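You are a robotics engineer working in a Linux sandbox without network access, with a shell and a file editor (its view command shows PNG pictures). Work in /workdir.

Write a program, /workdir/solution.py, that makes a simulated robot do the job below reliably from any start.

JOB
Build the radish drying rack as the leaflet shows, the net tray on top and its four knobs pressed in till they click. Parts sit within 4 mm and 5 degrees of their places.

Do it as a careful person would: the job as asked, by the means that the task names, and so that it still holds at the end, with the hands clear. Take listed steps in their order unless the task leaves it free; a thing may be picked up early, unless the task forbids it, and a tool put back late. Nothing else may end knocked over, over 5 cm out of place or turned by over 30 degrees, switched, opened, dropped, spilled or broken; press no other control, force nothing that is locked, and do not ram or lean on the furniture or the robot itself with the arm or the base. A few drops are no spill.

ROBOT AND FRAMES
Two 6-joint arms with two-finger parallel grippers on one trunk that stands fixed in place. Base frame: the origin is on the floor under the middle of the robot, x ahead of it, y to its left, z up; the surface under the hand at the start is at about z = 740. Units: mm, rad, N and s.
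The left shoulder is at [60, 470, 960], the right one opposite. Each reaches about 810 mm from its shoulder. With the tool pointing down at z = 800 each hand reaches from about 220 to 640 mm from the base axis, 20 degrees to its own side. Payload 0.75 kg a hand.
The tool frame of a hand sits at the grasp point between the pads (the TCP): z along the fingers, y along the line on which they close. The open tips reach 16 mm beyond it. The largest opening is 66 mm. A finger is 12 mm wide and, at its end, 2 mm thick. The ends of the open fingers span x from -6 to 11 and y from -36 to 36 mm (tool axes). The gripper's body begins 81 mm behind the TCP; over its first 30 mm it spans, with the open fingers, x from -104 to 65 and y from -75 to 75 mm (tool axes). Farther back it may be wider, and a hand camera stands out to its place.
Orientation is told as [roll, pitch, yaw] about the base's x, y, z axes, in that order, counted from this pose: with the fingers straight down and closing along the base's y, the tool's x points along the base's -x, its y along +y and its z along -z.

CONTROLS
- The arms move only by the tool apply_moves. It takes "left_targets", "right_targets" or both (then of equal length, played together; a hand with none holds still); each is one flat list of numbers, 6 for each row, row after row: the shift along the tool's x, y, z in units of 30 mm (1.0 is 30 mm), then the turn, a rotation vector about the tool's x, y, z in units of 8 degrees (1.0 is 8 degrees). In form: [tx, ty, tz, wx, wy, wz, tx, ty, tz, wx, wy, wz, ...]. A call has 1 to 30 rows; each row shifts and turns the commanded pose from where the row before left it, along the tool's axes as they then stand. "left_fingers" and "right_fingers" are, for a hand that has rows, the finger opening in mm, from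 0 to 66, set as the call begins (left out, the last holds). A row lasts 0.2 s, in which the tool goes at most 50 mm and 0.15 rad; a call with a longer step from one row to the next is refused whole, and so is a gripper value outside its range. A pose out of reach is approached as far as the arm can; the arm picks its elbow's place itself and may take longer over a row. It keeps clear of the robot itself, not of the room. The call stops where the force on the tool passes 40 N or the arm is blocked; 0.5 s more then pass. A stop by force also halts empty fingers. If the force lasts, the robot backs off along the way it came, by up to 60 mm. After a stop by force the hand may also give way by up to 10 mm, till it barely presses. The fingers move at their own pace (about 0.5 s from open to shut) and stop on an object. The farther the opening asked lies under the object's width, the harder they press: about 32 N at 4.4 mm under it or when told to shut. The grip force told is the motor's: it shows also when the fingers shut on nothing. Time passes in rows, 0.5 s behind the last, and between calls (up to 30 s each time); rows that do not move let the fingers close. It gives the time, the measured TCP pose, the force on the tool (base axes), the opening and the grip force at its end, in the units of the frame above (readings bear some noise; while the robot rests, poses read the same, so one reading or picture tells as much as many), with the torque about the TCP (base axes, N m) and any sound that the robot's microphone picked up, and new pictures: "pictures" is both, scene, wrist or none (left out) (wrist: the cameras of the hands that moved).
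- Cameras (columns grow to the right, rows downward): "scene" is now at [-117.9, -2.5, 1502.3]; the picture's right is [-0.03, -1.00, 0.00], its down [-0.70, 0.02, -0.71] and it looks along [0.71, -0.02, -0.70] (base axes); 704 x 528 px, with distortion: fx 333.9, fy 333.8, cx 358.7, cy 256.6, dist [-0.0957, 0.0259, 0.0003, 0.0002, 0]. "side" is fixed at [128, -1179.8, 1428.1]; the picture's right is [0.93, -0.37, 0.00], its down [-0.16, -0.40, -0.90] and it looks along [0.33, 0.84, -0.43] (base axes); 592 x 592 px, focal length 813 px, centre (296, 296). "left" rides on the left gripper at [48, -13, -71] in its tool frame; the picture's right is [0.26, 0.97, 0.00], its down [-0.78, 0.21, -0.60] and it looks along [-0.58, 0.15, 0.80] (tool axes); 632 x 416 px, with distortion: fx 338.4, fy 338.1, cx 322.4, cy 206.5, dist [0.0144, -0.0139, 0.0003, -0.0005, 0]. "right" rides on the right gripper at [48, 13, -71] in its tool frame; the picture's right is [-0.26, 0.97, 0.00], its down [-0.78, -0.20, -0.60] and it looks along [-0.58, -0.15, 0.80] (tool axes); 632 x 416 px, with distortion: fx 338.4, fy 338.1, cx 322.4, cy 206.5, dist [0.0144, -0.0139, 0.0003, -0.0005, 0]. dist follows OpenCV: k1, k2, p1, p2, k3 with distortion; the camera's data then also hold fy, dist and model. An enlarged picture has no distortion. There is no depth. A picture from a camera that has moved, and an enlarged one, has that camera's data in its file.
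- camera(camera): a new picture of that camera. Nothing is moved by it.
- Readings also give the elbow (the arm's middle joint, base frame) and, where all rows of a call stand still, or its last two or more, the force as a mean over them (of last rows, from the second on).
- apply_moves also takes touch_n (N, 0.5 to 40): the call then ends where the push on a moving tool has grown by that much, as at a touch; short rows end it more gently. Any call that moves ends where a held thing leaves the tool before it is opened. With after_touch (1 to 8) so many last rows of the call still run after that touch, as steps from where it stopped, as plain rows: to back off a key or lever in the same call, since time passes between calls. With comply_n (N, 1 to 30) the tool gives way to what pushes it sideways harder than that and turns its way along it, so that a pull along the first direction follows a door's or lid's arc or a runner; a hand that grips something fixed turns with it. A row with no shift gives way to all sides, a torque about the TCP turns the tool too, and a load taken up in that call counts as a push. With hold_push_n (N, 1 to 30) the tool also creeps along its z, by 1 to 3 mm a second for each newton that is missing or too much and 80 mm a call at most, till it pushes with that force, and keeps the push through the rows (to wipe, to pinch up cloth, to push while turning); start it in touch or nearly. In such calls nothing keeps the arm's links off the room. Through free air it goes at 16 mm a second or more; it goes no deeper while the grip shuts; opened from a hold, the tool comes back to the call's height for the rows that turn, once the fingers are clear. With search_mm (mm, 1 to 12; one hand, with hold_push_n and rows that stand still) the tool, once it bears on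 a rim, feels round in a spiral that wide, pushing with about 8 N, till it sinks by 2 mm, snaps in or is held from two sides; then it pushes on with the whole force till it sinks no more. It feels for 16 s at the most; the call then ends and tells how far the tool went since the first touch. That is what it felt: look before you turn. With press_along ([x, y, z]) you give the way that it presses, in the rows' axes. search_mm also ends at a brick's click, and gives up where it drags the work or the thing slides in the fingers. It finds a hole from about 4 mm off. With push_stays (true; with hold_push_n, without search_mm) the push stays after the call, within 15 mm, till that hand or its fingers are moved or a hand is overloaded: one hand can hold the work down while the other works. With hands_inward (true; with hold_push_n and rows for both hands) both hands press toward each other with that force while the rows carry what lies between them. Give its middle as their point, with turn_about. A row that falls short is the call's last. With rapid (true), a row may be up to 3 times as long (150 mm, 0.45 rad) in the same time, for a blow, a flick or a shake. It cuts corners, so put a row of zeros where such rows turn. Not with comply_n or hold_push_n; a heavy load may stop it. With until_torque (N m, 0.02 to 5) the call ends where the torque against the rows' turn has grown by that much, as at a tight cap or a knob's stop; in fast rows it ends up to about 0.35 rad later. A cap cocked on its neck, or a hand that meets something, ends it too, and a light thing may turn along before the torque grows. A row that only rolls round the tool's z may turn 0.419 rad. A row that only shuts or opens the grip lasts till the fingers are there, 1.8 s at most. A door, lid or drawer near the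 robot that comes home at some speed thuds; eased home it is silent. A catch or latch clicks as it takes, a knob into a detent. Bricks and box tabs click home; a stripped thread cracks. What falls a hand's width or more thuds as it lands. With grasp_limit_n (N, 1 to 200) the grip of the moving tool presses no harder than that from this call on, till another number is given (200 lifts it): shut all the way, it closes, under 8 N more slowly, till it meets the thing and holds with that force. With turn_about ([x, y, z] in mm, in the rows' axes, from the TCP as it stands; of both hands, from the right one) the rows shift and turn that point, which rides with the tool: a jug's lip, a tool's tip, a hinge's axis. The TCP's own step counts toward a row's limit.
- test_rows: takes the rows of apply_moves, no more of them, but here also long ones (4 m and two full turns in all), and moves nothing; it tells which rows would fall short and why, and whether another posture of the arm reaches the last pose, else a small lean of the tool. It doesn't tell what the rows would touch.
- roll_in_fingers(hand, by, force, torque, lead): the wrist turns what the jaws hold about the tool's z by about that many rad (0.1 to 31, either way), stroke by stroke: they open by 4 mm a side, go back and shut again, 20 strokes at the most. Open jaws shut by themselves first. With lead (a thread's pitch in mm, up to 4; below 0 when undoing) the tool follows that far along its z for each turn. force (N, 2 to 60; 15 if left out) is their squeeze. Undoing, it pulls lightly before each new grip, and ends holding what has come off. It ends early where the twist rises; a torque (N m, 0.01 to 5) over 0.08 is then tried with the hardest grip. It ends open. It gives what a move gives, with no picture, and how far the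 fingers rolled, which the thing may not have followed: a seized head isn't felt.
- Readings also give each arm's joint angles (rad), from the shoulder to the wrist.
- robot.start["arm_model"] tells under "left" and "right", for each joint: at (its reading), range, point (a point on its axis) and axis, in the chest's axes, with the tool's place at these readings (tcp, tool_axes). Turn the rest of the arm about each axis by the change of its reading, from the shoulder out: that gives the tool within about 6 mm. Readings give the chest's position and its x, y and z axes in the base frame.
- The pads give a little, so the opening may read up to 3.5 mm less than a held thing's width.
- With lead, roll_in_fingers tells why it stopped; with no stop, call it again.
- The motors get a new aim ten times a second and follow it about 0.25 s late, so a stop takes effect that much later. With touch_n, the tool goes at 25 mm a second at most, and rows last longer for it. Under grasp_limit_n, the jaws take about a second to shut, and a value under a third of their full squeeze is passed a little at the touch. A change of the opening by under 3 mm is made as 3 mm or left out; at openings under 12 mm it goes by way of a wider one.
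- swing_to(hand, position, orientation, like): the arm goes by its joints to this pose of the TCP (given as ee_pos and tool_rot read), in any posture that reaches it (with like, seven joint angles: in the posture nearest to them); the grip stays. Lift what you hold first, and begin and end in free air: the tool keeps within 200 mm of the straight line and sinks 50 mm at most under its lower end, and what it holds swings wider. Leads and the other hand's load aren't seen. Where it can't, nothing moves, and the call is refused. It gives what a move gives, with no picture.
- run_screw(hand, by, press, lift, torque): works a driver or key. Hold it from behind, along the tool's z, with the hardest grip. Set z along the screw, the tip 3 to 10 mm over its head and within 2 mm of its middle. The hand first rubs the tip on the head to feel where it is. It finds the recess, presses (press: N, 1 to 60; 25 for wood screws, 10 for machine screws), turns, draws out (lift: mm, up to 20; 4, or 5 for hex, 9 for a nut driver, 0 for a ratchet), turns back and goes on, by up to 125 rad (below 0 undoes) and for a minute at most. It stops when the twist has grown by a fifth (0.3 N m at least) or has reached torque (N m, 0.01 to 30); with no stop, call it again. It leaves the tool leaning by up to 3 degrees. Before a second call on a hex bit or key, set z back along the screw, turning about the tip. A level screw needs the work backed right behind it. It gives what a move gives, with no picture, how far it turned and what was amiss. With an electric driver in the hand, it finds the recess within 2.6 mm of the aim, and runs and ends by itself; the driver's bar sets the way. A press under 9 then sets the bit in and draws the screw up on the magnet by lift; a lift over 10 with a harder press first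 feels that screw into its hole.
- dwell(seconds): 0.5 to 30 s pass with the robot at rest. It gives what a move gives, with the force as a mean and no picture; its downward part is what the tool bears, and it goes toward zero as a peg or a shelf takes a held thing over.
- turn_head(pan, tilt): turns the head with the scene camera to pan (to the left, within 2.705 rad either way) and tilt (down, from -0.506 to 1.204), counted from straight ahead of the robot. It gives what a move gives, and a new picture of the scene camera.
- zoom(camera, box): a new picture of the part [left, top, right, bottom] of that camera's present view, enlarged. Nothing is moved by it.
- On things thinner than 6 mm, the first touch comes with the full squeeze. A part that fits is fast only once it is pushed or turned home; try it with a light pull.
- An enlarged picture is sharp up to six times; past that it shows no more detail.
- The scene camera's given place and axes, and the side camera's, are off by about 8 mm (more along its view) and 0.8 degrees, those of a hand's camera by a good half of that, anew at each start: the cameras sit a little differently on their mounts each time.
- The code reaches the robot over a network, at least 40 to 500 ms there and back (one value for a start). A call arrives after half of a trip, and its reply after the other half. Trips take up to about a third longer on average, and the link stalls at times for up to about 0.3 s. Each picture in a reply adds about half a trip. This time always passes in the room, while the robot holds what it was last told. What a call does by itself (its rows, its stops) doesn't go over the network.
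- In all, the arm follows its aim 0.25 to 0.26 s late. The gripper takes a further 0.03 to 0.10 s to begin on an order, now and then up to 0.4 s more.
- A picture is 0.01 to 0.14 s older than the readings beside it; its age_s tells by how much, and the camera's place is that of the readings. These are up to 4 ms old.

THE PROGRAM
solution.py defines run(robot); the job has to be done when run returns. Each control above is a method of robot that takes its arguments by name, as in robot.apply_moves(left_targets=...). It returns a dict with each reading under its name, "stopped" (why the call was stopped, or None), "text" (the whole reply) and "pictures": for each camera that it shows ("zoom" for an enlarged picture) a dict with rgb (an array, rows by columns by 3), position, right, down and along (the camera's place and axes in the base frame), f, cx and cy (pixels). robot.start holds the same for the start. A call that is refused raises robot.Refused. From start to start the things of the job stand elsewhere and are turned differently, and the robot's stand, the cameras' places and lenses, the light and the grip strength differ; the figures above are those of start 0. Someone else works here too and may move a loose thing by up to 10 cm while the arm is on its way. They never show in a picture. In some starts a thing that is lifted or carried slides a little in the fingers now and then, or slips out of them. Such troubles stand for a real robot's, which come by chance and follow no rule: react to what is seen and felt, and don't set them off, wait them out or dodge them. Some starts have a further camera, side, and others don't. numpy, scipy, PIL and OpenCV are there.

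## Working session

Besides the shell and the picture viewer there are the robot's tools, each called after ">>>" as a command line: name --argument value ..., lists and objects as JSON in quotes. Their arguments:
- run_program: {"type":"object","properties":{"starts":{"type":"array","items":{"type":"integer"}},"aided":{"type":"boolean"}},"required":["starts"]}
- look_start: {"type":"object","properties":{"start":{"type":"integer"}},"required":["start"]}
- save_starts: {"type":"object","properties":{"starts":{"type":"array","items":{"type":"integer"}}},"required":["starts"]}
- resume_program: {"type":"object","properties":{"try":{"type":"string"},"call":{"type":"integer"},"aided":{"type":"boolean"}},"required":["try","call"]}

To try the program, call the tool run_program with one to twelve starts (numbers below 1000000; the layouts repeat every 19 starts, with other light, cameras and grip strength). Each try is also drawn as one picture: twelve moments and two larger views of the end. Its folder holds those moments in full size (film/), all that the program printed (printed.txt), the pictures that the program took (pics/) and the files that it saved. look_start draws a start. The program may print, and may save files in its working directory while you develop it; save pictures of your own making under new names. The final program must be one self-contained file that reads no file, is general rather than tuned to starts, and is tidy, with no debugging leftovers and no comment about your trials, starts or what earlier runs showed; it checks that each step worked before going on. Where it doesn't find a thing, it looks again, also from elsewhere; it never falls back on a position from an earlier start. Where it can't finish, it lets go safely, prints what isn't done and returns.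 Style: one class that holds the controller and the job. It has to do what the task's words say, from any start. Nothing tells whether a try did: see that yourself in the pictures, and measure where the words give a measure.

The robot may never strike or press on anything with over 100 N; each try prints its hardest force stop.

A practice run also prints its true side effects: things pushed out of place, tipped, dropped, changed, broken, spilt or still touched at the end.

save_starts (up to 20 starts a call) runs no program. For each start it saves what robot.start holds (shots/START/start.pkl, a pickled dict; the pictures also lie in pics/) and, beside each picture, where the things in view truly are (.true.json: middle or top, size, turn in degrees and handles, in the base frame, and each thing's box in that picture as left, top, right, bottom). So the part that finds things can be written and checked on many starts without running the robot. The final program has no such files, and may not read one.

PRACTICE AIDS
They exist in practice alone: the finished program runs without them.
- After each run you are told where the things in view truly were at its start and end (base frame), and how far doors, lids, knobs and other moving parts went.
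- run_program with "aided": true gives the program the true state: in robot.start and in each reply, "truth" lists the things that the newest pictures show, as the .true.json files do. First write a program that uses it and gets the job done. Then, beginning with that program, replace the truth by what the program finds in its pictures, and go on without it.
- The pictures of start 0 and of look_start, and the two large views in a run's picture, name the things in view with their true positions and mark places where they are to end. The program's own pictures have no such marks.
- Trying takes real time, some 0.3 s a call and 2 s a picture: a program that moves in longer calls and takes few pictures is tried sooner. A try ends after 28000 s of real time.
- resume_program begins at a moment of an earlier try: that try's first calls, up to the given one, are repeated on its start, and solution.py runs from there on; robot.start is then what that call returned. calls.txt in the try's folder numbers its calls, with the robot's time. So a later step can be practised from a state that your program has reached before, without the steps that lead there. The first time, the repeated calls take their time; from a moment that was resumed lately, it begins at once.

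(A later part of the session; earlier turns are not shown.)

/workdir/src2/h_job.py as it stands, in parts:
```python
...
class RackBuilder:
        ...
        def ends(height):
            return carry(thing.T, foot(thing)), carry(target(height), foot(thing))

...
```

>>> run_program --starts '[188,189,190,191,192,193,194,195,196,197,198,203]'

```text
start 188: the program ran to its end; ended at 1375 s after 748 calls; force stops 0; side effects: none; picture: runs/095_start188/film.png
truly, at the start (base frame, mm): drip tray middle [535.0, -40.0, 756.0], turned 81.0 degrees; slatted tray middle [505.0, 354.0, 756.0], turned 129.0 degrees; net tray middle [525.0, -494.0, 756.0], turned -41.0 degrees; bamboo post middle [467.0, 132.0, 785.0], turned -89.0 degrees; bamboo post middle [494.0, -230.0, 785.0], turned -89.0 degrees; bamboo post middle [515.0, 133.0, 785.0], turned -89.0 degrees; bamboo post middle [542.0, -229.0, 785.0], turned -89.0 degrees; bamboo post middle [563.0, 133.0, 785.0], turned -89.0 degrees; bamboo post middle [590.0, -229.0, 785.0], turned -89.0 degrees; bamboo post middle [611.0, 134.0, 785.0], turned -89.0 degrees; bamboo post middle [638.0, -228.0, 785.0], turned -89.0 degrees; corner knob middle [309.0, 127.0, 752.0], turned -77.0 degrees; corner knob middle [338.0, 31.0, 752.0], turned -176.0 degrees; corner knob middle [317.0, -47.0, 752.0], turned 23.0 degrees; corner knob middle [347.0, -322.0, 752.0], turned 90.0 degrees; peg board middle [491.0, 133.0, 748.0], turned -89.0 degrees
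truly, at the end (base frame, mm): drip tray middle [450.0, -53.0, 756.0], turned 88.0 degrees; slatted tray middle [450.0, -53.0, 846.0], turned 88.0 degrees; net tray middle [450.0, -53.0, 936.0], turned 88.0 degrees; bamboo post middle [522.0, 54.0, 801.0], turned -103.0 degrees; bamboo post middle [514.0, -166.0, 801.0], turned -92.0 degrees; bamboo post middle [386.0, 60.0, 801.0], turned -122.0 degrees; bamboo post middle [378.0, -160.0, 801.0], turned -77.0 degrees; bamboo post middle [522.0, 54.0, 891.0], turned -107.0 degrees; bamboo post middle [514.0, -166.0, 891.0], turned -107.0 degrees; bamboo post middle [386.0, 59.0, 891.0], turned -108.0 degrees; bamboo post middle [378.0, -161.0, 891.0], turned -62.0 degrees; corner knob middle [386.0, 59.0, 957.0], turned 75.0 degrees; corner knob middle [522.0, 54.0, 957.0], turned 55.0 degrees; corner knob middle [378.0, -161.0, 957.0], turned -82.0 degrees; corner knob middle [514.0, -166.0, 957.0], turned -96.0 degrees
The rack is built and its four knobs have clicked.

start 189: the program ran to its end; ended at 1466 s after 822 calls; force stops 0; side effects: none; picture: runs/095_start189/film.png
truly, at the start (base frame, mm): drip tray middle [468.0, -32.0, 756.0], turned -165.0 degrees; slatted tray middle [704.0, 329.0, 756.0], turned -167.0 degrees; net tray middle [503.0, -453.0, 756.0], turned -31.0 degrees; bamboo post middle [436.0, 177.0, 785.0], turned -90.0 degrees; bamboo post middle [485.0, -222.0, 785.0], turned -88.0 degrees; bamboo post middle [484.0, 177.0, 785.0], turned -90.0 degrees; bamboo post middle [533.0, -221.0, 785.0], turned -88.0 degrees; bamboo post middle [532.0, 177.0, 785.0], turned -90.0 degrees; bamboo post middle [581.0, -219.0, 785.0], turned -88.0 degrees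; bamboo post middle [580.0, 177.0, 785.0], turned -90.0 degrees; bamboo post middle [629.0, -218.0, 785.0], turned -88.0 degrees; corner knob middle [577.0, 125.0, 752.0], turned -27.0 degrees; corner knob middle [379.0, 118.0, 752.0], turned 71.0 degrees; corner knob middle [671.0, 103.0, 752.0], turned 109.0 degrees; corner knob middle [391.0, -176.0, 752.0], turned -93.0 degrees; peg board middle [460.0, 177.0, 748.0], turned -90.0 degrees
truly, at the end (base frame, mm): drip tray middle [459.0, -10.0, 756.0], turned -90.0 degrees; slatted tray middle [459.0, -10.0, 846.0], turned 90.0 degrees; net tray middle [459.0, -10.0, 936.0], turned 90.0 degrees; bamboo post middle [527.0, 100.0, 801.0], turned -103.0 degrees; bamboo post middle [527.0, -120.0, 801.0], turned -91.0 degrees; bamboo post middle [528.0, 100.0, 891.0], turned -89.0 degrees; bamboo post middle [391.0, -120.0, 801.0], turned -16.0 degrees; bamboo post middle [392.0, 101.0, 891.0], turned -90.0 degrees; bamboo post middle [527.0, -120.0, 891.0], turned -75.0 degrees; bamboo post middle [392.0, 100.0, 801.0], turned -150.0 degrees; bamboo post middle [391.0, -120.0, 891.0], turned -60.0 degrees; corner knob middle [391.0, -120.0, 957.0], turned 138.0 degrees; corner knob middle [392.0, 100.0, 957.0], turned 73.0 degrees; corner knob middle [528.0, 100.0, 957.0], turned 105.0 degrees; corner knob middle [527.0, -120.0, 957.0], turned -80.0 degrees
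The rack is built and its four knobs have clicked.

start 190: the program ran to its end; ended at 1707 s after 809 calls; force stops 0; side effects: none; picture: runs/095_start190/film.png
truly, at the start (base frame, mm): drip tray middle [574.0, 85.0, 756.0], turned -15.0 degrees; slatted tray middle [491.0, 512.0, 756.0], turned 179.0 degrees; net tray middle [468.0, -360.0, 756.0], turned 138.0 degrees; bamboo post middle [538.0, 327.0, 785.0], turned -77.0 degrees; bamboo post middle [500.0, -123.0, 785.0], turned -81.0 degrees; bamboo post middle [585.0, 338.0, 785.0], turned -77.0 degrees; bamboo post middle [548.0, -116.0, 785.0], turned -81.0 degrees; bamboo post middle [632.0, 348.0, 785.0], turned -77.0 degrees; bamboo post middle [595.0, -109.0, 785.0], turned -81.0 degrees; bamboo post middle [679.0, 359.0, 785.0], turned -77.0 degrees; bamboo post middle [643.0, -102.0, 785.0], turned -81.0 degrees; corner knob middle [377.0, 154.0, 752.0], turned 60.0 degrees; corner knob middle [396.0, 19.0, 752.0], turned -104.0 degrees; corner knob middle [388.0, 69.0, 752.0], turned -1.0 degrees; corner knob middle [313.0, -167.0, 752.0], turned -12.0 degrees; peg board middle [561.0, 332.0, 748.0], turned -77.0 degrees
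truly, at the end (base frame, mm): drip tray middle [462.0, 92.0, 756.0], turned 58.0 degrees; slatted tray middle [462.0, 92.0, 846.0], turned 58.0 degrees; net tray middle [463.0, 92.0, 936.0], turned -122.0 degrees; bamboo post middle [579.0, 149.0, 801.0], turned -92.0 degrees; bamboo post middle [462.0, -38.0, 801.0], turned -76.0 degrees; bamboo post middle [463.0, 221.0, 801.0], turned -94.0 degrees; bamboo post middle [347.0, 35.0, 801.0], turned -63.0 degrees; bamboo post middle [579.0, 149.0, 891.0], turned -90.0 degrees; bamboo post middle [462.0, -38.0, 891.0], turned -78.0 degrees; bamboo post middle [463.0, 221.0, 891.0], turned -93.0 degrees; bamboo post middle [346.0, 35.0, 891.0], turned -64.0 degrees; corner knob middle [579.0, 149.0, 957.0], turned 69.0 degrees; corner knob middle [462.0, -38.0, 957.0], turned -124.0 degrees; corner knob middle [464.0, 221.0, 957.0], turned -155.0 degrees; corner knob middle [346.0, 35.0, 957.0], turned -147.0 degrees
The rack is built and its four knobs have clicked.

start 191: the program ran to its end; ended at 1603 s after 771 calls; force stops 0; side effects: none; picture: runs/095_start191/film.png
truly, at the start (base frame, mm): drip tray middle [592.0, -52.0, 756.0], turned 73.0 degrees; slatted tray middle [666.0, 328.0, 756.0], turned 61.0 degrees; net tray middle [526.0, -505.0, 756.0], turned -72.0 degrees; bamboo post middle [486.0, 127.0, 785.0], turned -90.0 degrees; bamboo post middle [486.0, -267.0, 785.0], turned -90.0 degrees; bamboo post middle [534.0, 127.0, 785.0], turned -90.0 degrees; bamboo post middle [534.0, -267.0, 785.0], turned -90.0 degrees; bamboo post middle [582.0, 127.0, 785.0], turned -90.0 degrees; bamboo post middle [582.0, -267.0, 785.0], turned -90.0 degrees; bamboo post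 middle [630.0, 127.0, 785.0], turned -90.0 degrees; bamboo post middle [630.0, -267.0, 785.0], turned -90.0 degrees; corner knob middle [365.0, -60.0, 752.0], turned -105.0 degrees; corner knob middle [461.0, -310.0, 752.0], turned 130.0 degrees; corner knob middle [443.0, 60.0, 752.0], turned -88.0 degrees; corner knob middle [426.0, -148.0, 752.0], turned 107.0 degrees; peg board middle [510.0, 127.0, 748.0], turned -90.0 degrees
truly, at the end (base frame, mm): drip tray middle [442.0, -43.0, 756.0], turned 88.0 degrees; slatted tray middle [442.0, -43.0, 846.0], turned 88.0 degrees; net tray middle [442.0, -43.0, 936.0], turned -92.0 degrees; bamboo post middle [513.0, 65.0, 801.0], turned -87.0 degrees; bamboo post middle [506.0, -155.0, 801.0], turned -92.0 degrees; bamboo post middle [378.0, 69.0, 801.0], turned -91.0 degrees; bamboo post middle [370.0, -151.0, 801.0], turned -78.0 degrees; bamboo post middle [513.0, 65.0, 891.0], turned -92.0 degrees; bamboo post middle [506.0, -155.0, 891.0], turned -76.0 degrees; bamboo post middle [377.0, 69.0, 891.0], turned -108.0 degrees; bamboo post middle [370.0, -151.0, 891.0], turned -47.0 degrees; corner knob middle [377.0, 69.0, 957.0], turned 77.0 degrees; corner knob middle [506.0, -155.0, 957.0], turned -76.0 degrees; corner knob middle [513.0, 65.0, 957.0], turned 78.0 degrees; corner knob middle [370.0, -151.0, 957.0], turned 137.0 degrees
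The rack is built and its four knobs have clicked.

start 192: the program ran to its end; ended at 1387 s after 770 calls; force stops 0; side effects: none; picture: runs/095_start192/film.png
truly, at the start (base frame, mm): drip tray middle [487.0, -50.0, 756.0], turned -85.0 degrees; slatted tray middle [485.0, 442.0, 756.0], turned -134.0 degrees; net tray middle [515.0, -418.0, 756.0], turned 132.0 degrees; bamboo post middle [550.0, 144.0, 785.0], turned -81.0 degrees; bamboo post middle [463.0, -217.0, 785.0], turned -91.0 degrees; bamboo post middle [597.0, 151.0, 785.0], turned -81.0 degrees; bamboo post middle [511.0, -218.0, 785.0], turned -91.0 degrees; bamboo post middle [645.0, 159.0, 785.0], turned -81.0 degrees; bamboo post middle [559.0, -218.0, 785.0], turned -91.0 degrees; bamboo post middle [692.0, 166.0, 785.0], turned -81.0 degrees; bamboo post middle [607.0, -219.0, 785.0], turned -91.0 degrees; corner knob middle [392.0, 162.0, 752.0], turned 158.0 degrees; corner knob middle [316.0, -134.0, 752.0], turned 140.0 degrees; corner knob middle [407.0, 244.0, 752.0], turned -27.0 degrees; corner knob middle [336.0, 101.0, 752.0], turned 123.0 degrees; peg board middle [487.0, -217.0, 748.0], turned -91.0 degrees
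truly, at the end (base frame, mm): drip tray middle [447.0, -48.0, 756.0], turned -91.0 degrees; slatted tray middle [447.0, -48.0, 846.0], turned -91.0 degrees; net tray middle [447.0, -49.0, 936.0], turned -91.0 degrees; bamboo post middle [516.0, 61.0, 801.0], turned -106.0 degrees; bamboo post middle [513.0, -159.0, 801.0], turned -76.0 degrees; bamboo post middle [381.0, 63.0, 801.0], turned -121.0 degrees; bamboo post middle [377.0, -157.0, 801.0], turned -76.0 degrees; bamboo post middle [517.0, 61.0, 891.0], turned -105.0 degrees; bamboo post middle [514.0, -160.0, 891.0], turned -88.0 degrees; bamboo post middle [381.0, 63.0, 891.0], turned -166.0 degrees; bamboo post middle [377.0, -157.0, 891.0], turned -91.0 degrees; corner knob middle [378.0, -158.0, 957.0], turned 152.0 degrees; corner knob middle [514.0, -159.0, 957.0], turned -58.0 degrees; corner knob middle [517.0, 61.0, 957.0], turned 91.0 degrees; corner knob middle [381.0, 62.0, 957.0], turned 105.0 degrees
The rack is built and its four knobs have clicked.

start 193: the program ran to its end; ended at 1364 s after 727 calls; force stops 0; side effects: none; picture: runs/095_start193/film.png
truly, at the start (base frame, mm): drip tray middle [468.0, 99.0, 756.0], turned 6.0 degrees; slatted tray middle [548.0, 465.0, 756.0], turned -86.0 degrees; net tray middle [492.0, -373.0, 756.0], turned 33.0 degrees; bamboo post middle [376.0, 260.0, 785.0], turned -101.0 degrees; bamboo post middle [468.0, -137.0, 785.0], turned -93.0 degrees; bamboo post middle [424.0, 251.0, 785.0], turned -101.0 degrees; bamboo post middle [516.0, -140.0, 785.0], turned -93.0 degrees; bamboo post middle [471.0, 242.0, 785.0], turned -101.0 degrees; bamboo post middle [564.0, -142.0, 785.0], turned -93.0 degrees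; bamboo post middle [518.0, 232.0, 785.0], turned -101.0 degrees; bamboo post middle [612.0, -144.0, 785.0], turned -93.0 degrees; corner knob middle [367.0, -79.0, 752.0], turned -89.0 degrees; corner knob middle [288.0, -74.0, 752.0], turned -129.0 degrees; corner knob middle [690.0, 209.0, 752.0], turned -28.0 degrees; corner knob middle [514.0, -57.0, 752.0], turned -160.0 degrees; peg board middle [400.0, 256.0, 748.0], turned -101.0 degrees
truly, at the end (base frame, mm): drip tray middle [504.0, 49.0, 756.0], turned -15.0 degrees; slatted tray middle [504.0, 49.0, 846.0], turned 165.0 degrees; net tray middle [504.0, 50.0, 936.0], turned -15.0 degrees; bamboo post middle [628.0, 87.0, 801.0], turned -150.0 degrees; bamboo post middle [593.0, -45.0, 801.0], turned -30.0 degrees; bamboo post middle [415.0, 143.0, 801.0], turned -120.0 degrees; bamboo post middle [380.0, 12.0, 801.0], turned -62.0 degrees; bamboo post middle [628.0, 87.0, 891.0], turned -76.0 degrees; bamboo post middle [592.0, -45.0, 891.0], turned -60.0 degrees; bamboo post middle [415.0, 144.0, 891.0], turned -119.0 degrees; bamboo post middle [380.0, 13.0, 891.0], turned -75.0 degrees; corner knob middle [380.0, 12.0, 957.0], turned -144.0 degrees; corner knob middle [627.0, 87.0, 957.0], turned 117.0 degrees; corner knob middle [415.0, 144.0, 957.0], turned 69.0 degrees; corner knob middle [592.0, -45.0, 957.0], turned -139.0 degrees
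The rack is built and its four knobs have clicked.

start 194: the program ran to its end; ended at 1424 s after 746 calls; force stops 0; side effects: none; picture: runs/095_start194/film.png
truly, at the start (base frame, mm): drip tray middle [512.0, -11.0, 756.0], turned 163.0 degrees; slatted tray middle [552.0, 510.0, 756.0], turned 90.0 degrees; net tray middle [522.0, -398.0, 756.0], turned 90.0 degrees; bamboo post middle [498.0, 272.0, 785.0], turned -92.0 degrees; bamboo post middle [528.0, -178.0, 785.0], turned -95.0 degrees; bamboo post middle [546.0, 270.0, 785.0], turned -92.0 degrees; bamboo post middle [576.0, -182.0, 785.0], turned -95.0 degrees; bamboo post middle [594.0, 268.0, 785.0], turned -92.0 degrees; bamboo post middle [624.0, -186.0, 785.0], turned -95.0 degrees; bamboo post middle [642.0, 267.0, 785.0], turned -92.0 degrees; bamboo post middle [672.0, -190.0, 785.0], turned -95.0 degrees; corner knob middle [414.0, 180.0, 752.0], turned -51.0 degrees; corner knob middle [383.0, -283.0, 752.0], turned 149.0 degrees; corner knob middle [658.0, 146.0, 752.0], turned -154.0 degrees; corner knob middle [334.0, -58.0, 752.0], turned -57.0 degrees; peg board middle [552.0, -180.0, 748.0], turned -95.0 degrees
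truly, at the end (base frame, mm): drip tray middle [437.0, 23.0, 756.0], turned 93.0 degrees; slatted tray middle [437.0, 22.0, 846.0], turned 93.0 degrees; net tray middle [437.0, 22.0, 936.0], turned 92.0 degrees; bamboo post middle [500.0, 135.0, 801.0], turned -118.0 degrees; bamboo post middle [510.0, -85.0, 801.0], turned -73.0 degrees; bamboo post middle [364.0, 129.0, 801.0], turned -117.0 degrees; bamboo post middle [374.0, -90.0, 801.0], turned -56.0 degrees; bamboo post middle [500.0, 136.0, 891.0], turned -117.0 degrees; bamboo post middle [510.0, -84.0, 891.0], turned -73.0 degrees; bamboo post middle [364.0, 129.0, 891.0], turned -117.0 degrees; bamboo post middle [374.0, -91.0, 891.0], turned -29.0 degrees; corner knob middle [500.0, 135.0, 957.0], turned 61.0 degrees; corner knob middle [510.0, -85.0, 957.0], turned -81.0 degrees; corner knob middle [365.0, 129.0, 957.0], turned 102.0 degrees; corner knob middle [374.0, -90.0, 957.0], turned 156.0 degrees
The rack is built and its four knobs have clicked.

start 195: the program ran to its end; ended at 1483 s after 798 calls; force stops 0; side effects: none; picture: runs/095_start195/film.png
truly, at the start (base frame, mm): drip tray middle [561.0, 42.0, 756.0], turned -137.0 degrees; slatted tray middle [538.0, 455.0, 756.0], turned -13.0 degrees; net tray middle [470.0, -414.0, 756.0], turned 139.0 degrees; bamboo post middle [416.0, 250.0, 785.0], turned -98.0 degrees; bamboo post middle [438.0, -171.0, 785.0], turned -91.0 degrees; bamboo post middle [464.0, 244.0, 785.0], turned -98.0 degrees; bamboo post middle [486.0, -172.0, 785.0], turned -91.0 degrees; bamboo post middle [511.0, 237.0, 785.0], turned -98.0 degrees; bamboo post middle [534.0, -173.0, 785.0], turned -91.0 degrees; bamboo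 post middle [559.0, 230.0, 785.0], turned -98.0 degrees; bamboo post middle [582.0, -174.0, 785.0], turned -91.0 degrees; corner knob middle [370.0, 65.0, 752.0], turned 165.0 degrees; corner knob middle [290.0, -85.0, 752.0], turned -62.0 degrees; corner knob middle [334.0, 133.0, 752.0], turned 135.0 degrees; corner knob middle [375.0, -34.0, 752.0], turned 54.0 degrees; peg board middle [440.0, 247.0, 748.0], turned -98.0 degrees
truly, at the end (base frame, mm): drip tray middle [470.0, 18.0, 756.0], turned -91.0 degrees; slatted tray middle [471.0, 18.0, 846.0], turned -91.0 degrees; net tray middle [471.0, 18.0, 936.0], turned 88.0 degrees; bamboo post middle [541.0, 126.0, 801.0], turned -105.0 degrees; bamboo post middle [536.0, -94.0, 801.0], turned -78.0 degrees; bamboo post middle [405.0, 129.0, 801.0], turned -107.0 degrees; bamboo post middle [400.0, -91.0, 801.0], turned -77.0 degrees; bamboo post middle [542.0, 126.0, 891.0], turned -105.0 degrees; bamboo post middle [536.0, -94.0, 891.0], turned -108.0 degrees; bamboo post middle [406.0, 129.0, 891.0], turned -97.0 degrees; bamboo post middle [400.0, -91.0, 891.0], turned -104.0 degrees; corner knob middle [400.0, -91.0, 957.0], turned 137.0 degrees; corner knob middle [536.0, -94.0, 957.0], turned -101.0 degrees; corner knob middle [542.0, 126.0, 957.0], turned 69.0 degrees; corner knob middle [406.0, 129.0, 957.0], turned 101.0 degrees
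The rack is built and its four knobs have clicked.

start 196: the program ran to its end; ended at 1266 s after 752 calls; force stops 0; side effects: none; picture: runs/095_start196/film.png
truly, at the start (base frame, mm): drip tray middle [564.0, 6.0, 756.0], turned 1.0 degrees; slatted tray middle [486.0, 343.0, 756.0], turned 165.0 degrees; net tray middle [536.0, -404.0, 756.0], turned 177.0 degrees; bamboo post middle [496.0, 159.0, 785.0], turned -79.0 degrees; bamboo post middle [506.0, -231.0, 785.0], turned -93.0 degrees; bamboo post middle [543.0, 168.0, 785.0], turned -79.0 degrees; bamboo post middle [554.0, -233.0, 785.0], turned -93.0 degrees; bamboo post middle [590.0, 178.0, 785.0], turned -79.0 degrees; bamboo post middle [602.0, -235.0, 785.0], turned -93.0 degrees; bamboo post middle [638.0, 187.0, 785.0], turned -79.0 degrees; bamboo post middle [650.0, -238.0, 785.0], turned -93.0 degrees; corner knob middle [376.0, -68.0, 752.0], turned -49.0 degrees; corner knob middle [465.0, -133.0, 752.0], turned 38.0 degrees; corner knob middle [339.0, 174.0, 752.0], turned 123.0 degrees; corner knob middle [359.0, -383.0, 752.0], turned 83.0 degrees; peg board middle [520.0, 164.0, 748.0], turned -79.0 degrees
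truly, at the end (base frame, mm): drip tray middle [466.0, -35.0, 756.0], turned 88.0 degrees; slatted tray middle [466.0, -35.0, 846.0], turned -91.0 degrees; net tray middle [466.0, -34.0, 936.0], turned -91.0 degrees; bamboo post middle [537.0, 74.0, 801.0], turned -92.0 degrees; bamboo post middle [531.0, -147.0, 801.0], turned -92.0 degrees; bamboo post middle [401.0, 77.0, 801.0], turned -126.0 degrees; bamboo post middle [395.0, -143.0, 801.0], turned -85.0 degrees; bamboo post middle [536.0, 74.0, 891.0], turned -92.0 degrees; bamboo post middle [531.0, -146.0, 891.0], turned -92.0 degrees; bamboo post middle [401.0, 77.0, 891.0], turned -107.0 degrees; bamboo post middle [395.0, -143.0, 891.0], turned -61.0 degrees; corner knob middle [395.0, -143.0, 957.0], turned -102.0 degrees; corner knob middle [531.0, -146.0, 957.0], turned -104.0 degrees; corner knob middle [536.0, 74.0, 957.0], turned 89.0 degrees; corner knob middle [400.0, 77.0, 957.0], turned -145.0 degrees
The rack is built and its four knobs have clicked.

start 197: the program ran to its end; ended at 1618 s after 847 calls; force stops 0; side effects: none; picture: runs/095_start197/film.png
truly, at the start (base frame, mm): drip tray middle [498.0, 20.0, 756.0], turned -73.0 degrees; slatted tray middle [492.0, 481.0, 756.0], turned -138.0 degrees; net tray middle [548.0, -322.0, 756.0], turned 175.0 degrees; bamboo post middle [428.0, 213.0, 785.0], turned -85.0 degrees; bamboo post middle [436.0, -167.0, 785.0], turned -90.0 degrees; bamboo post middle [475.0, 217.0, 785.0], turned -85.0 degrees; bamboo post middle [484.0, -167.0, 785.0], turned -90.0 degrees; bamboo post middle [523.0, 220.0, 785.0], turned -85.0 degrees; bamboo post middle [532.0, -167.0, 785.0], turned -90.0 degrees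; bamboo post middle [571.0, 224.0, 785.0], turned -85.0 degrees; bamboo post middle [580.0, -167.0, 785.0], turned -90.0 degrees; corner knob middle [349.0, 36.0, 752.0], turned -54.0 degrees; corner knob middle [311.0, -253.0, 752.0], turned 125.0 degrees; corner knob middle [342.0, 265.0, 752.0], turned 12.0 degrees; corner knob middle [677.0, -108.0, 752.0], turned -157.0 degrees; peg board middle [460.0, -167.0, 748.0], turned -90.0 degrees
truly, at the end (base frame, mm): drip tray middle [461.0, 14.0, 756.0], turned -88.0 degrees; slatted tray middle [461.0, 14.0, 846.0], turned 92.0 degrees; net tray middle [460.0, 14.0, 936.0], turned -88.0 degrees; bamboo post middle [524.0, 127.0, 801.0], turned 77.0 degrees; bamboo post middle [533.0, -93.0, 801.0], turned -102.0 degrees; bamboo post middle [524.0, 127.0, 891.0], turned -87.0 degrees; bamboo post middle [397.0, -99.0, 801.0], turned -72.0 degrees; bamboo post middle [388.0, 121.0, 891.0], turned -104.0 degrees; bamboo post middle [533.0, -93.0, 891.0], turned -87.0 degrees; bamboo post middle [397.0, -98.0, 891.0], turned -74.0 degrees; bamboo post middle [388.0, 121.0, 801.0], turned -118.0 degrees; corner knob middle [533.0, -93.0, 957.0], turned -99.0 degrees; corner knob middle [388.0, 122.0, 957.0], turned -153.0 degrees; corner knob middle [524.0, 127.0, 957.0], turned 102.0 degrees; corner knob middle [397.0, -98.0, 957.0], turned -83.0 degrees
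The rack is built and its four knobs have clicked.

start 198: the program ran to its end; ended at 1215 s after 731 calls; force stops 0; side effects: none; picture: runs/095_start198/film.png
truly, at the start (base frame, mm): drip tray middle [495.0, 68.0, 756.0], turned 143.0 degrees; slatted tray middle [621.0, 443.0, 756.0], turned -12.0 degrees; net tray middle [436.0, -367.0, 756.0], turned 29.0 degrees; bamboo post middle [448.0, 281.0, 785.0], turned -91.0 degrees; bamboo post middle [459.0, -111.0, 785.0], turned -89.0 degrees; bamboo post middle [496.0, 280.0, 785.0], turned -91.0 degrees; bamboo post middle [507.0, -111.0, 785.0], turned -89.0 degrees; bamboo post middle [544.0, 279.0, 785.0], turned -91.0 degrees; bamboo post middle [555.0, -110.0, 785.0], turned -89.0 degrees; bamboo post middle [592.0, 278.0, 785.0], turned -91.0 degrees; bamboo post middle [603.0, -109.0, 785.0], turned -89.0 degrees; corner knob middle [299.0, 353.0, 752.0], turned -80.0 degrees; corner knob middle [346.0, -203.0, 752.0], turned -167.0 degrees; corner knob middle [306.0, 175.0, 752.0], turned 73.0 degrees; corner knob middle [459.0, -186.0, 752.0], turned -1.0 degrees; peg board middle [472.0, 280.0, 748.0], turned -91.0 degrees
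truly, at the end (base frame, mm): drip tray middle [446.0, 73.0, 756.0], turned 91.0 degrees; slatted tray middle [446.0, 74.0, 846.0], turned -89.0 degrees; net tray middle [446.0, 74.0, 936.0], turned 91.0 degrees; bamboo post middle [511.0, 185.0, 801.0], turned -105.0 degrees; bamboo post middle [516.0, -35.0, 801.0], turned -74.0 degrees; bamboo post middle [375.0, 182.0, 801.0], turned -118.0 degrees; bamboo post middle [380.0, -38.0, 801.0], turned -76.0 degrees; bamboo post middle [512.0, 185.0, 891.0], turned -105.0 degrees; bamboo post middle [516.0, -35.0, 891.0], turned -73.0 degrees; bamboo post middle [376.0, 182.0, 891.0], turned -120.0 degrees; bamboo post middle [380.0, -38.0, 891.0], turned -74.0 degrees; corner knob middle [512.0, 185.0, 957.0], turned 97.0 degrees; corner knob middle [516.0, -35.0, 957.0], turned -79.0 degrees; corner knob middle [376.0, 182.0, 957.0], turned -141.0 degrees; corner knob middle [380.0, -38.0, 957.0], turned 164.0 degrees
The rack is built and its four knobs have clicked.

start 203: the program ran to its end; ended at 1543 s after 789 calls; force stops 0; side effects: none; picture: runs/095_start203/film.png
truly, at the start (base frame, mm): drip tray middle [587.0, 186.0, 756.0], turned 71.0 degrees; slatted tray middle [509.0, 619.0, 756.0], turned 51.0 degrees; net tray middle [499.0, -183.0, 756.0], turned 110.0 degrees; bamboo post middle [407.0, 413.0, 785.0], turned -88.0 degrees; bamboo post middle [427.0, -1.0, 785.0], turned -90.0 degrees; bamboo post middle [455.0, 414.0, 785.0], turned -88.0 degrees; bamboo post middle [475.0, -1.0, 785.0], turned -90.0 degrees; bamboo post middle [503.0, 416.0, 785.0], turned -88.0 degrees; bamboo post middle [523.0, 0.0, 785.0], turned -90.0 degrees; bamboo post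 middle [551.0, 417.0, 785.0], turned -88.0 degrees; bamboo post middle [571.0, 0.0, 785.0], turned -90.0 degrees; corner knob middle [350.0, 77.0, 752.0], turned -30.0 degrees; corner knob middle [329.0, -95.0, 752.0], turned -7.0 degrees; corner knob middle [406.0, 137.0, 752.0], turned 145.0 degrees; corner knob middle [327.0, 282.0, 752.0], turned 155.0 degrees; peg board middle [451.0, -1.0, 748.0], turned -90.0 degrees
truly, at the end (base frame, mm): drip tray middle [434.0, 151.0, 756.0], turned 0.0 degrees; slatted tray middle [434.0, 151.0, 846.0], turned 0.0 degrees; net tray middle [433.0, 151.0, 936.0], turned -180.0 degrees; bamboo post middle [543.0, 219.0, 801.0], turned -105.0 degrees; bamboo post middle [544.0, 83.0, 801.0], turned -104.0 degrees; bamboo post middle [323.0, 218.0, 801.0], turned -119.0 degrees; bamboo post middle [324.0, 82.0, 801.0], turned -61.0 degrees; bamboo post middle [543.0, 219.0, 891.0], turned -105.0 degrees; bamboo post middle [544.0, 83.0, 891.0], turned -122.0 degrees; bamboo post middle [323.0, 219.0, 891.0], turned -118.0 degrees; bamboo post middle [324.0, 83.0, 891.0], turned -75.0 degrees; corner knob middle [323.0, 219.0, 957.0], turned 42.0 degrees; corner knob middle [324.0, 83.0, 957.0], turned -73.0 degrees; corner knob middle [543.0, 83.0, 957.0], turned -147.0 degrees; corner knob middle [543.0, 219.0, 957.0], turned 50.0 degrees; peg board middle [431.0, 413.0, 748.0], turned -88.0 degrees
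The rack is built and its four knobs have clicked.
```

```bash
cd /workdir; md5sum solution.py my/final_v3.py runs/095_start188/solution.py
for d in runs/095_start*; do echo "$(basename $d) calls=$(wc -l < $d/calls.txt) surveys at: $(grep turn_head $d/calls.txt | awk '{printf "%s ", $1}')"; done
python - <<'E'
import cv2,numpy as np,glob
ims=[]
for d in sorted(glob.glob('/workdir/runs/095_start*')):
    im=cv2.imread(d+'/film.png')[400:600,986:1254]
    im=cv2.resize(im,None,fx=1.3,fy=1.3,interpolation=cv2.INTER_CUBIC)
    cv2.putText(im,d[-3:],(4,250),0,.7,(0,255,255),2);ims.append(im)
cv2.imwrite('/tmp/ends.png',np.vstack([np.hstack(ims[i:i+4]) for i in (0,4,8)]))
E
```

```text
49f00a2d9f59d7a7793a0de7446f8032  solution.py
49f00a2d9f59d7a7793a0de7446f8032  my/final_v3.py
49f00a2d9f59d7a7793a0de7446f8032  runs/095_start188/solution.py
095_start188 calls=748 surveys at: 3 7 45 94 288 327 498 538 745 
095_start189 calls=822 surveys at: 3 7 46 157 370 412 564 606 819 
095_start190 calls=809 surveys at: 3 7 45 151 318 361 531 576 761 806 
095_start191 calls=771 surveys at: 3 7 43 150 316 362 526 569 768 
095_start192 calls=770 surveys at: 3 7 45 124 304 347 507 549 767 
095_start193 calls=727 surveys at: 3 7 45 93 261 302 453 500 724 
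095_start194 calls=746 surveys at: 3 7 45 150 300 342 491 531 743 
095_start195 calls=798 surveys at: 3 7 45 153 312 356 538 581 795 
095_start196 calls=752 surveys at: 3 7 45 122 275 320 480 521 749 
095_start197 calls=847 surveys at: 3 7 45 93 138 381 423 573 616 844 
095_start198 calls=731 surveys at: 3 7 45 63 247 308 456 504 728 
095_start203 calls=789 surveys at: 4 8 46 156 304 344 498 565 786 
```

View /tmp/ends.png

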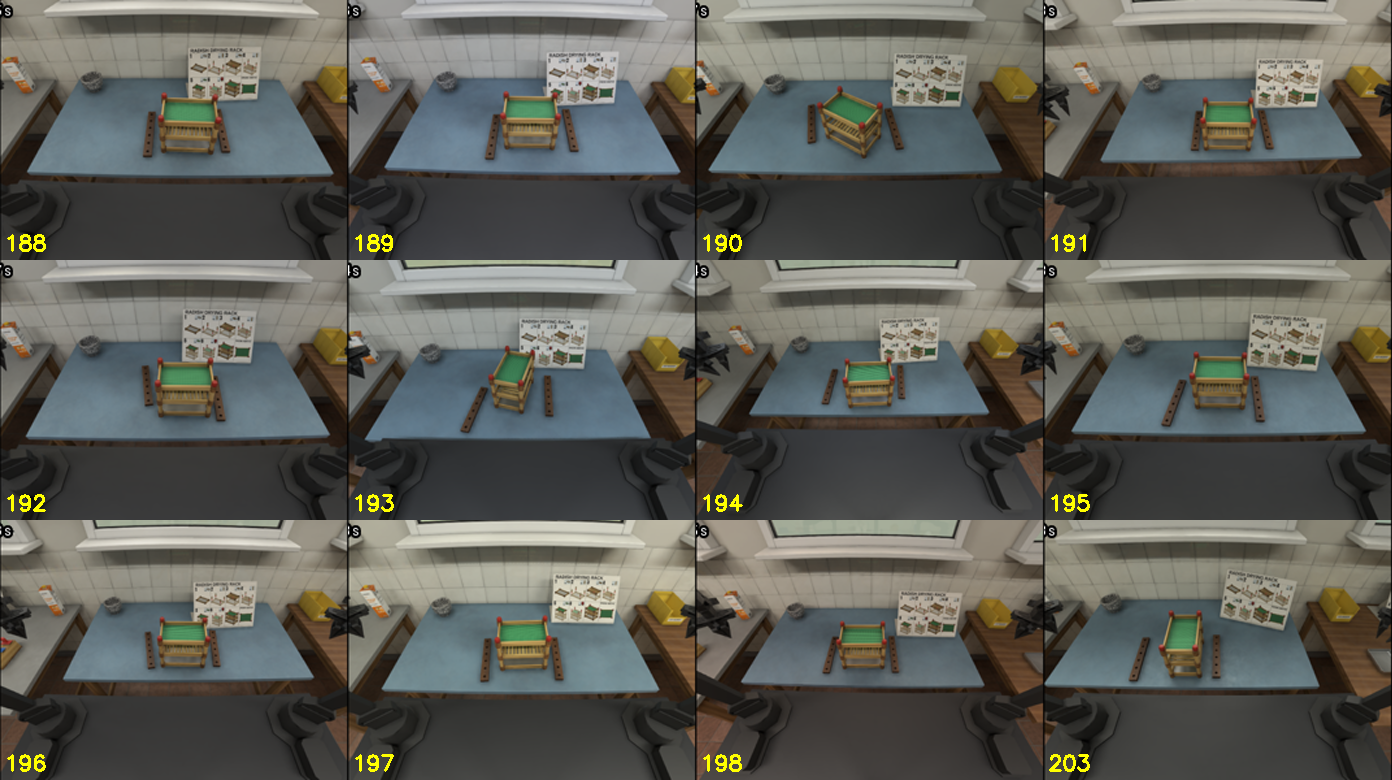

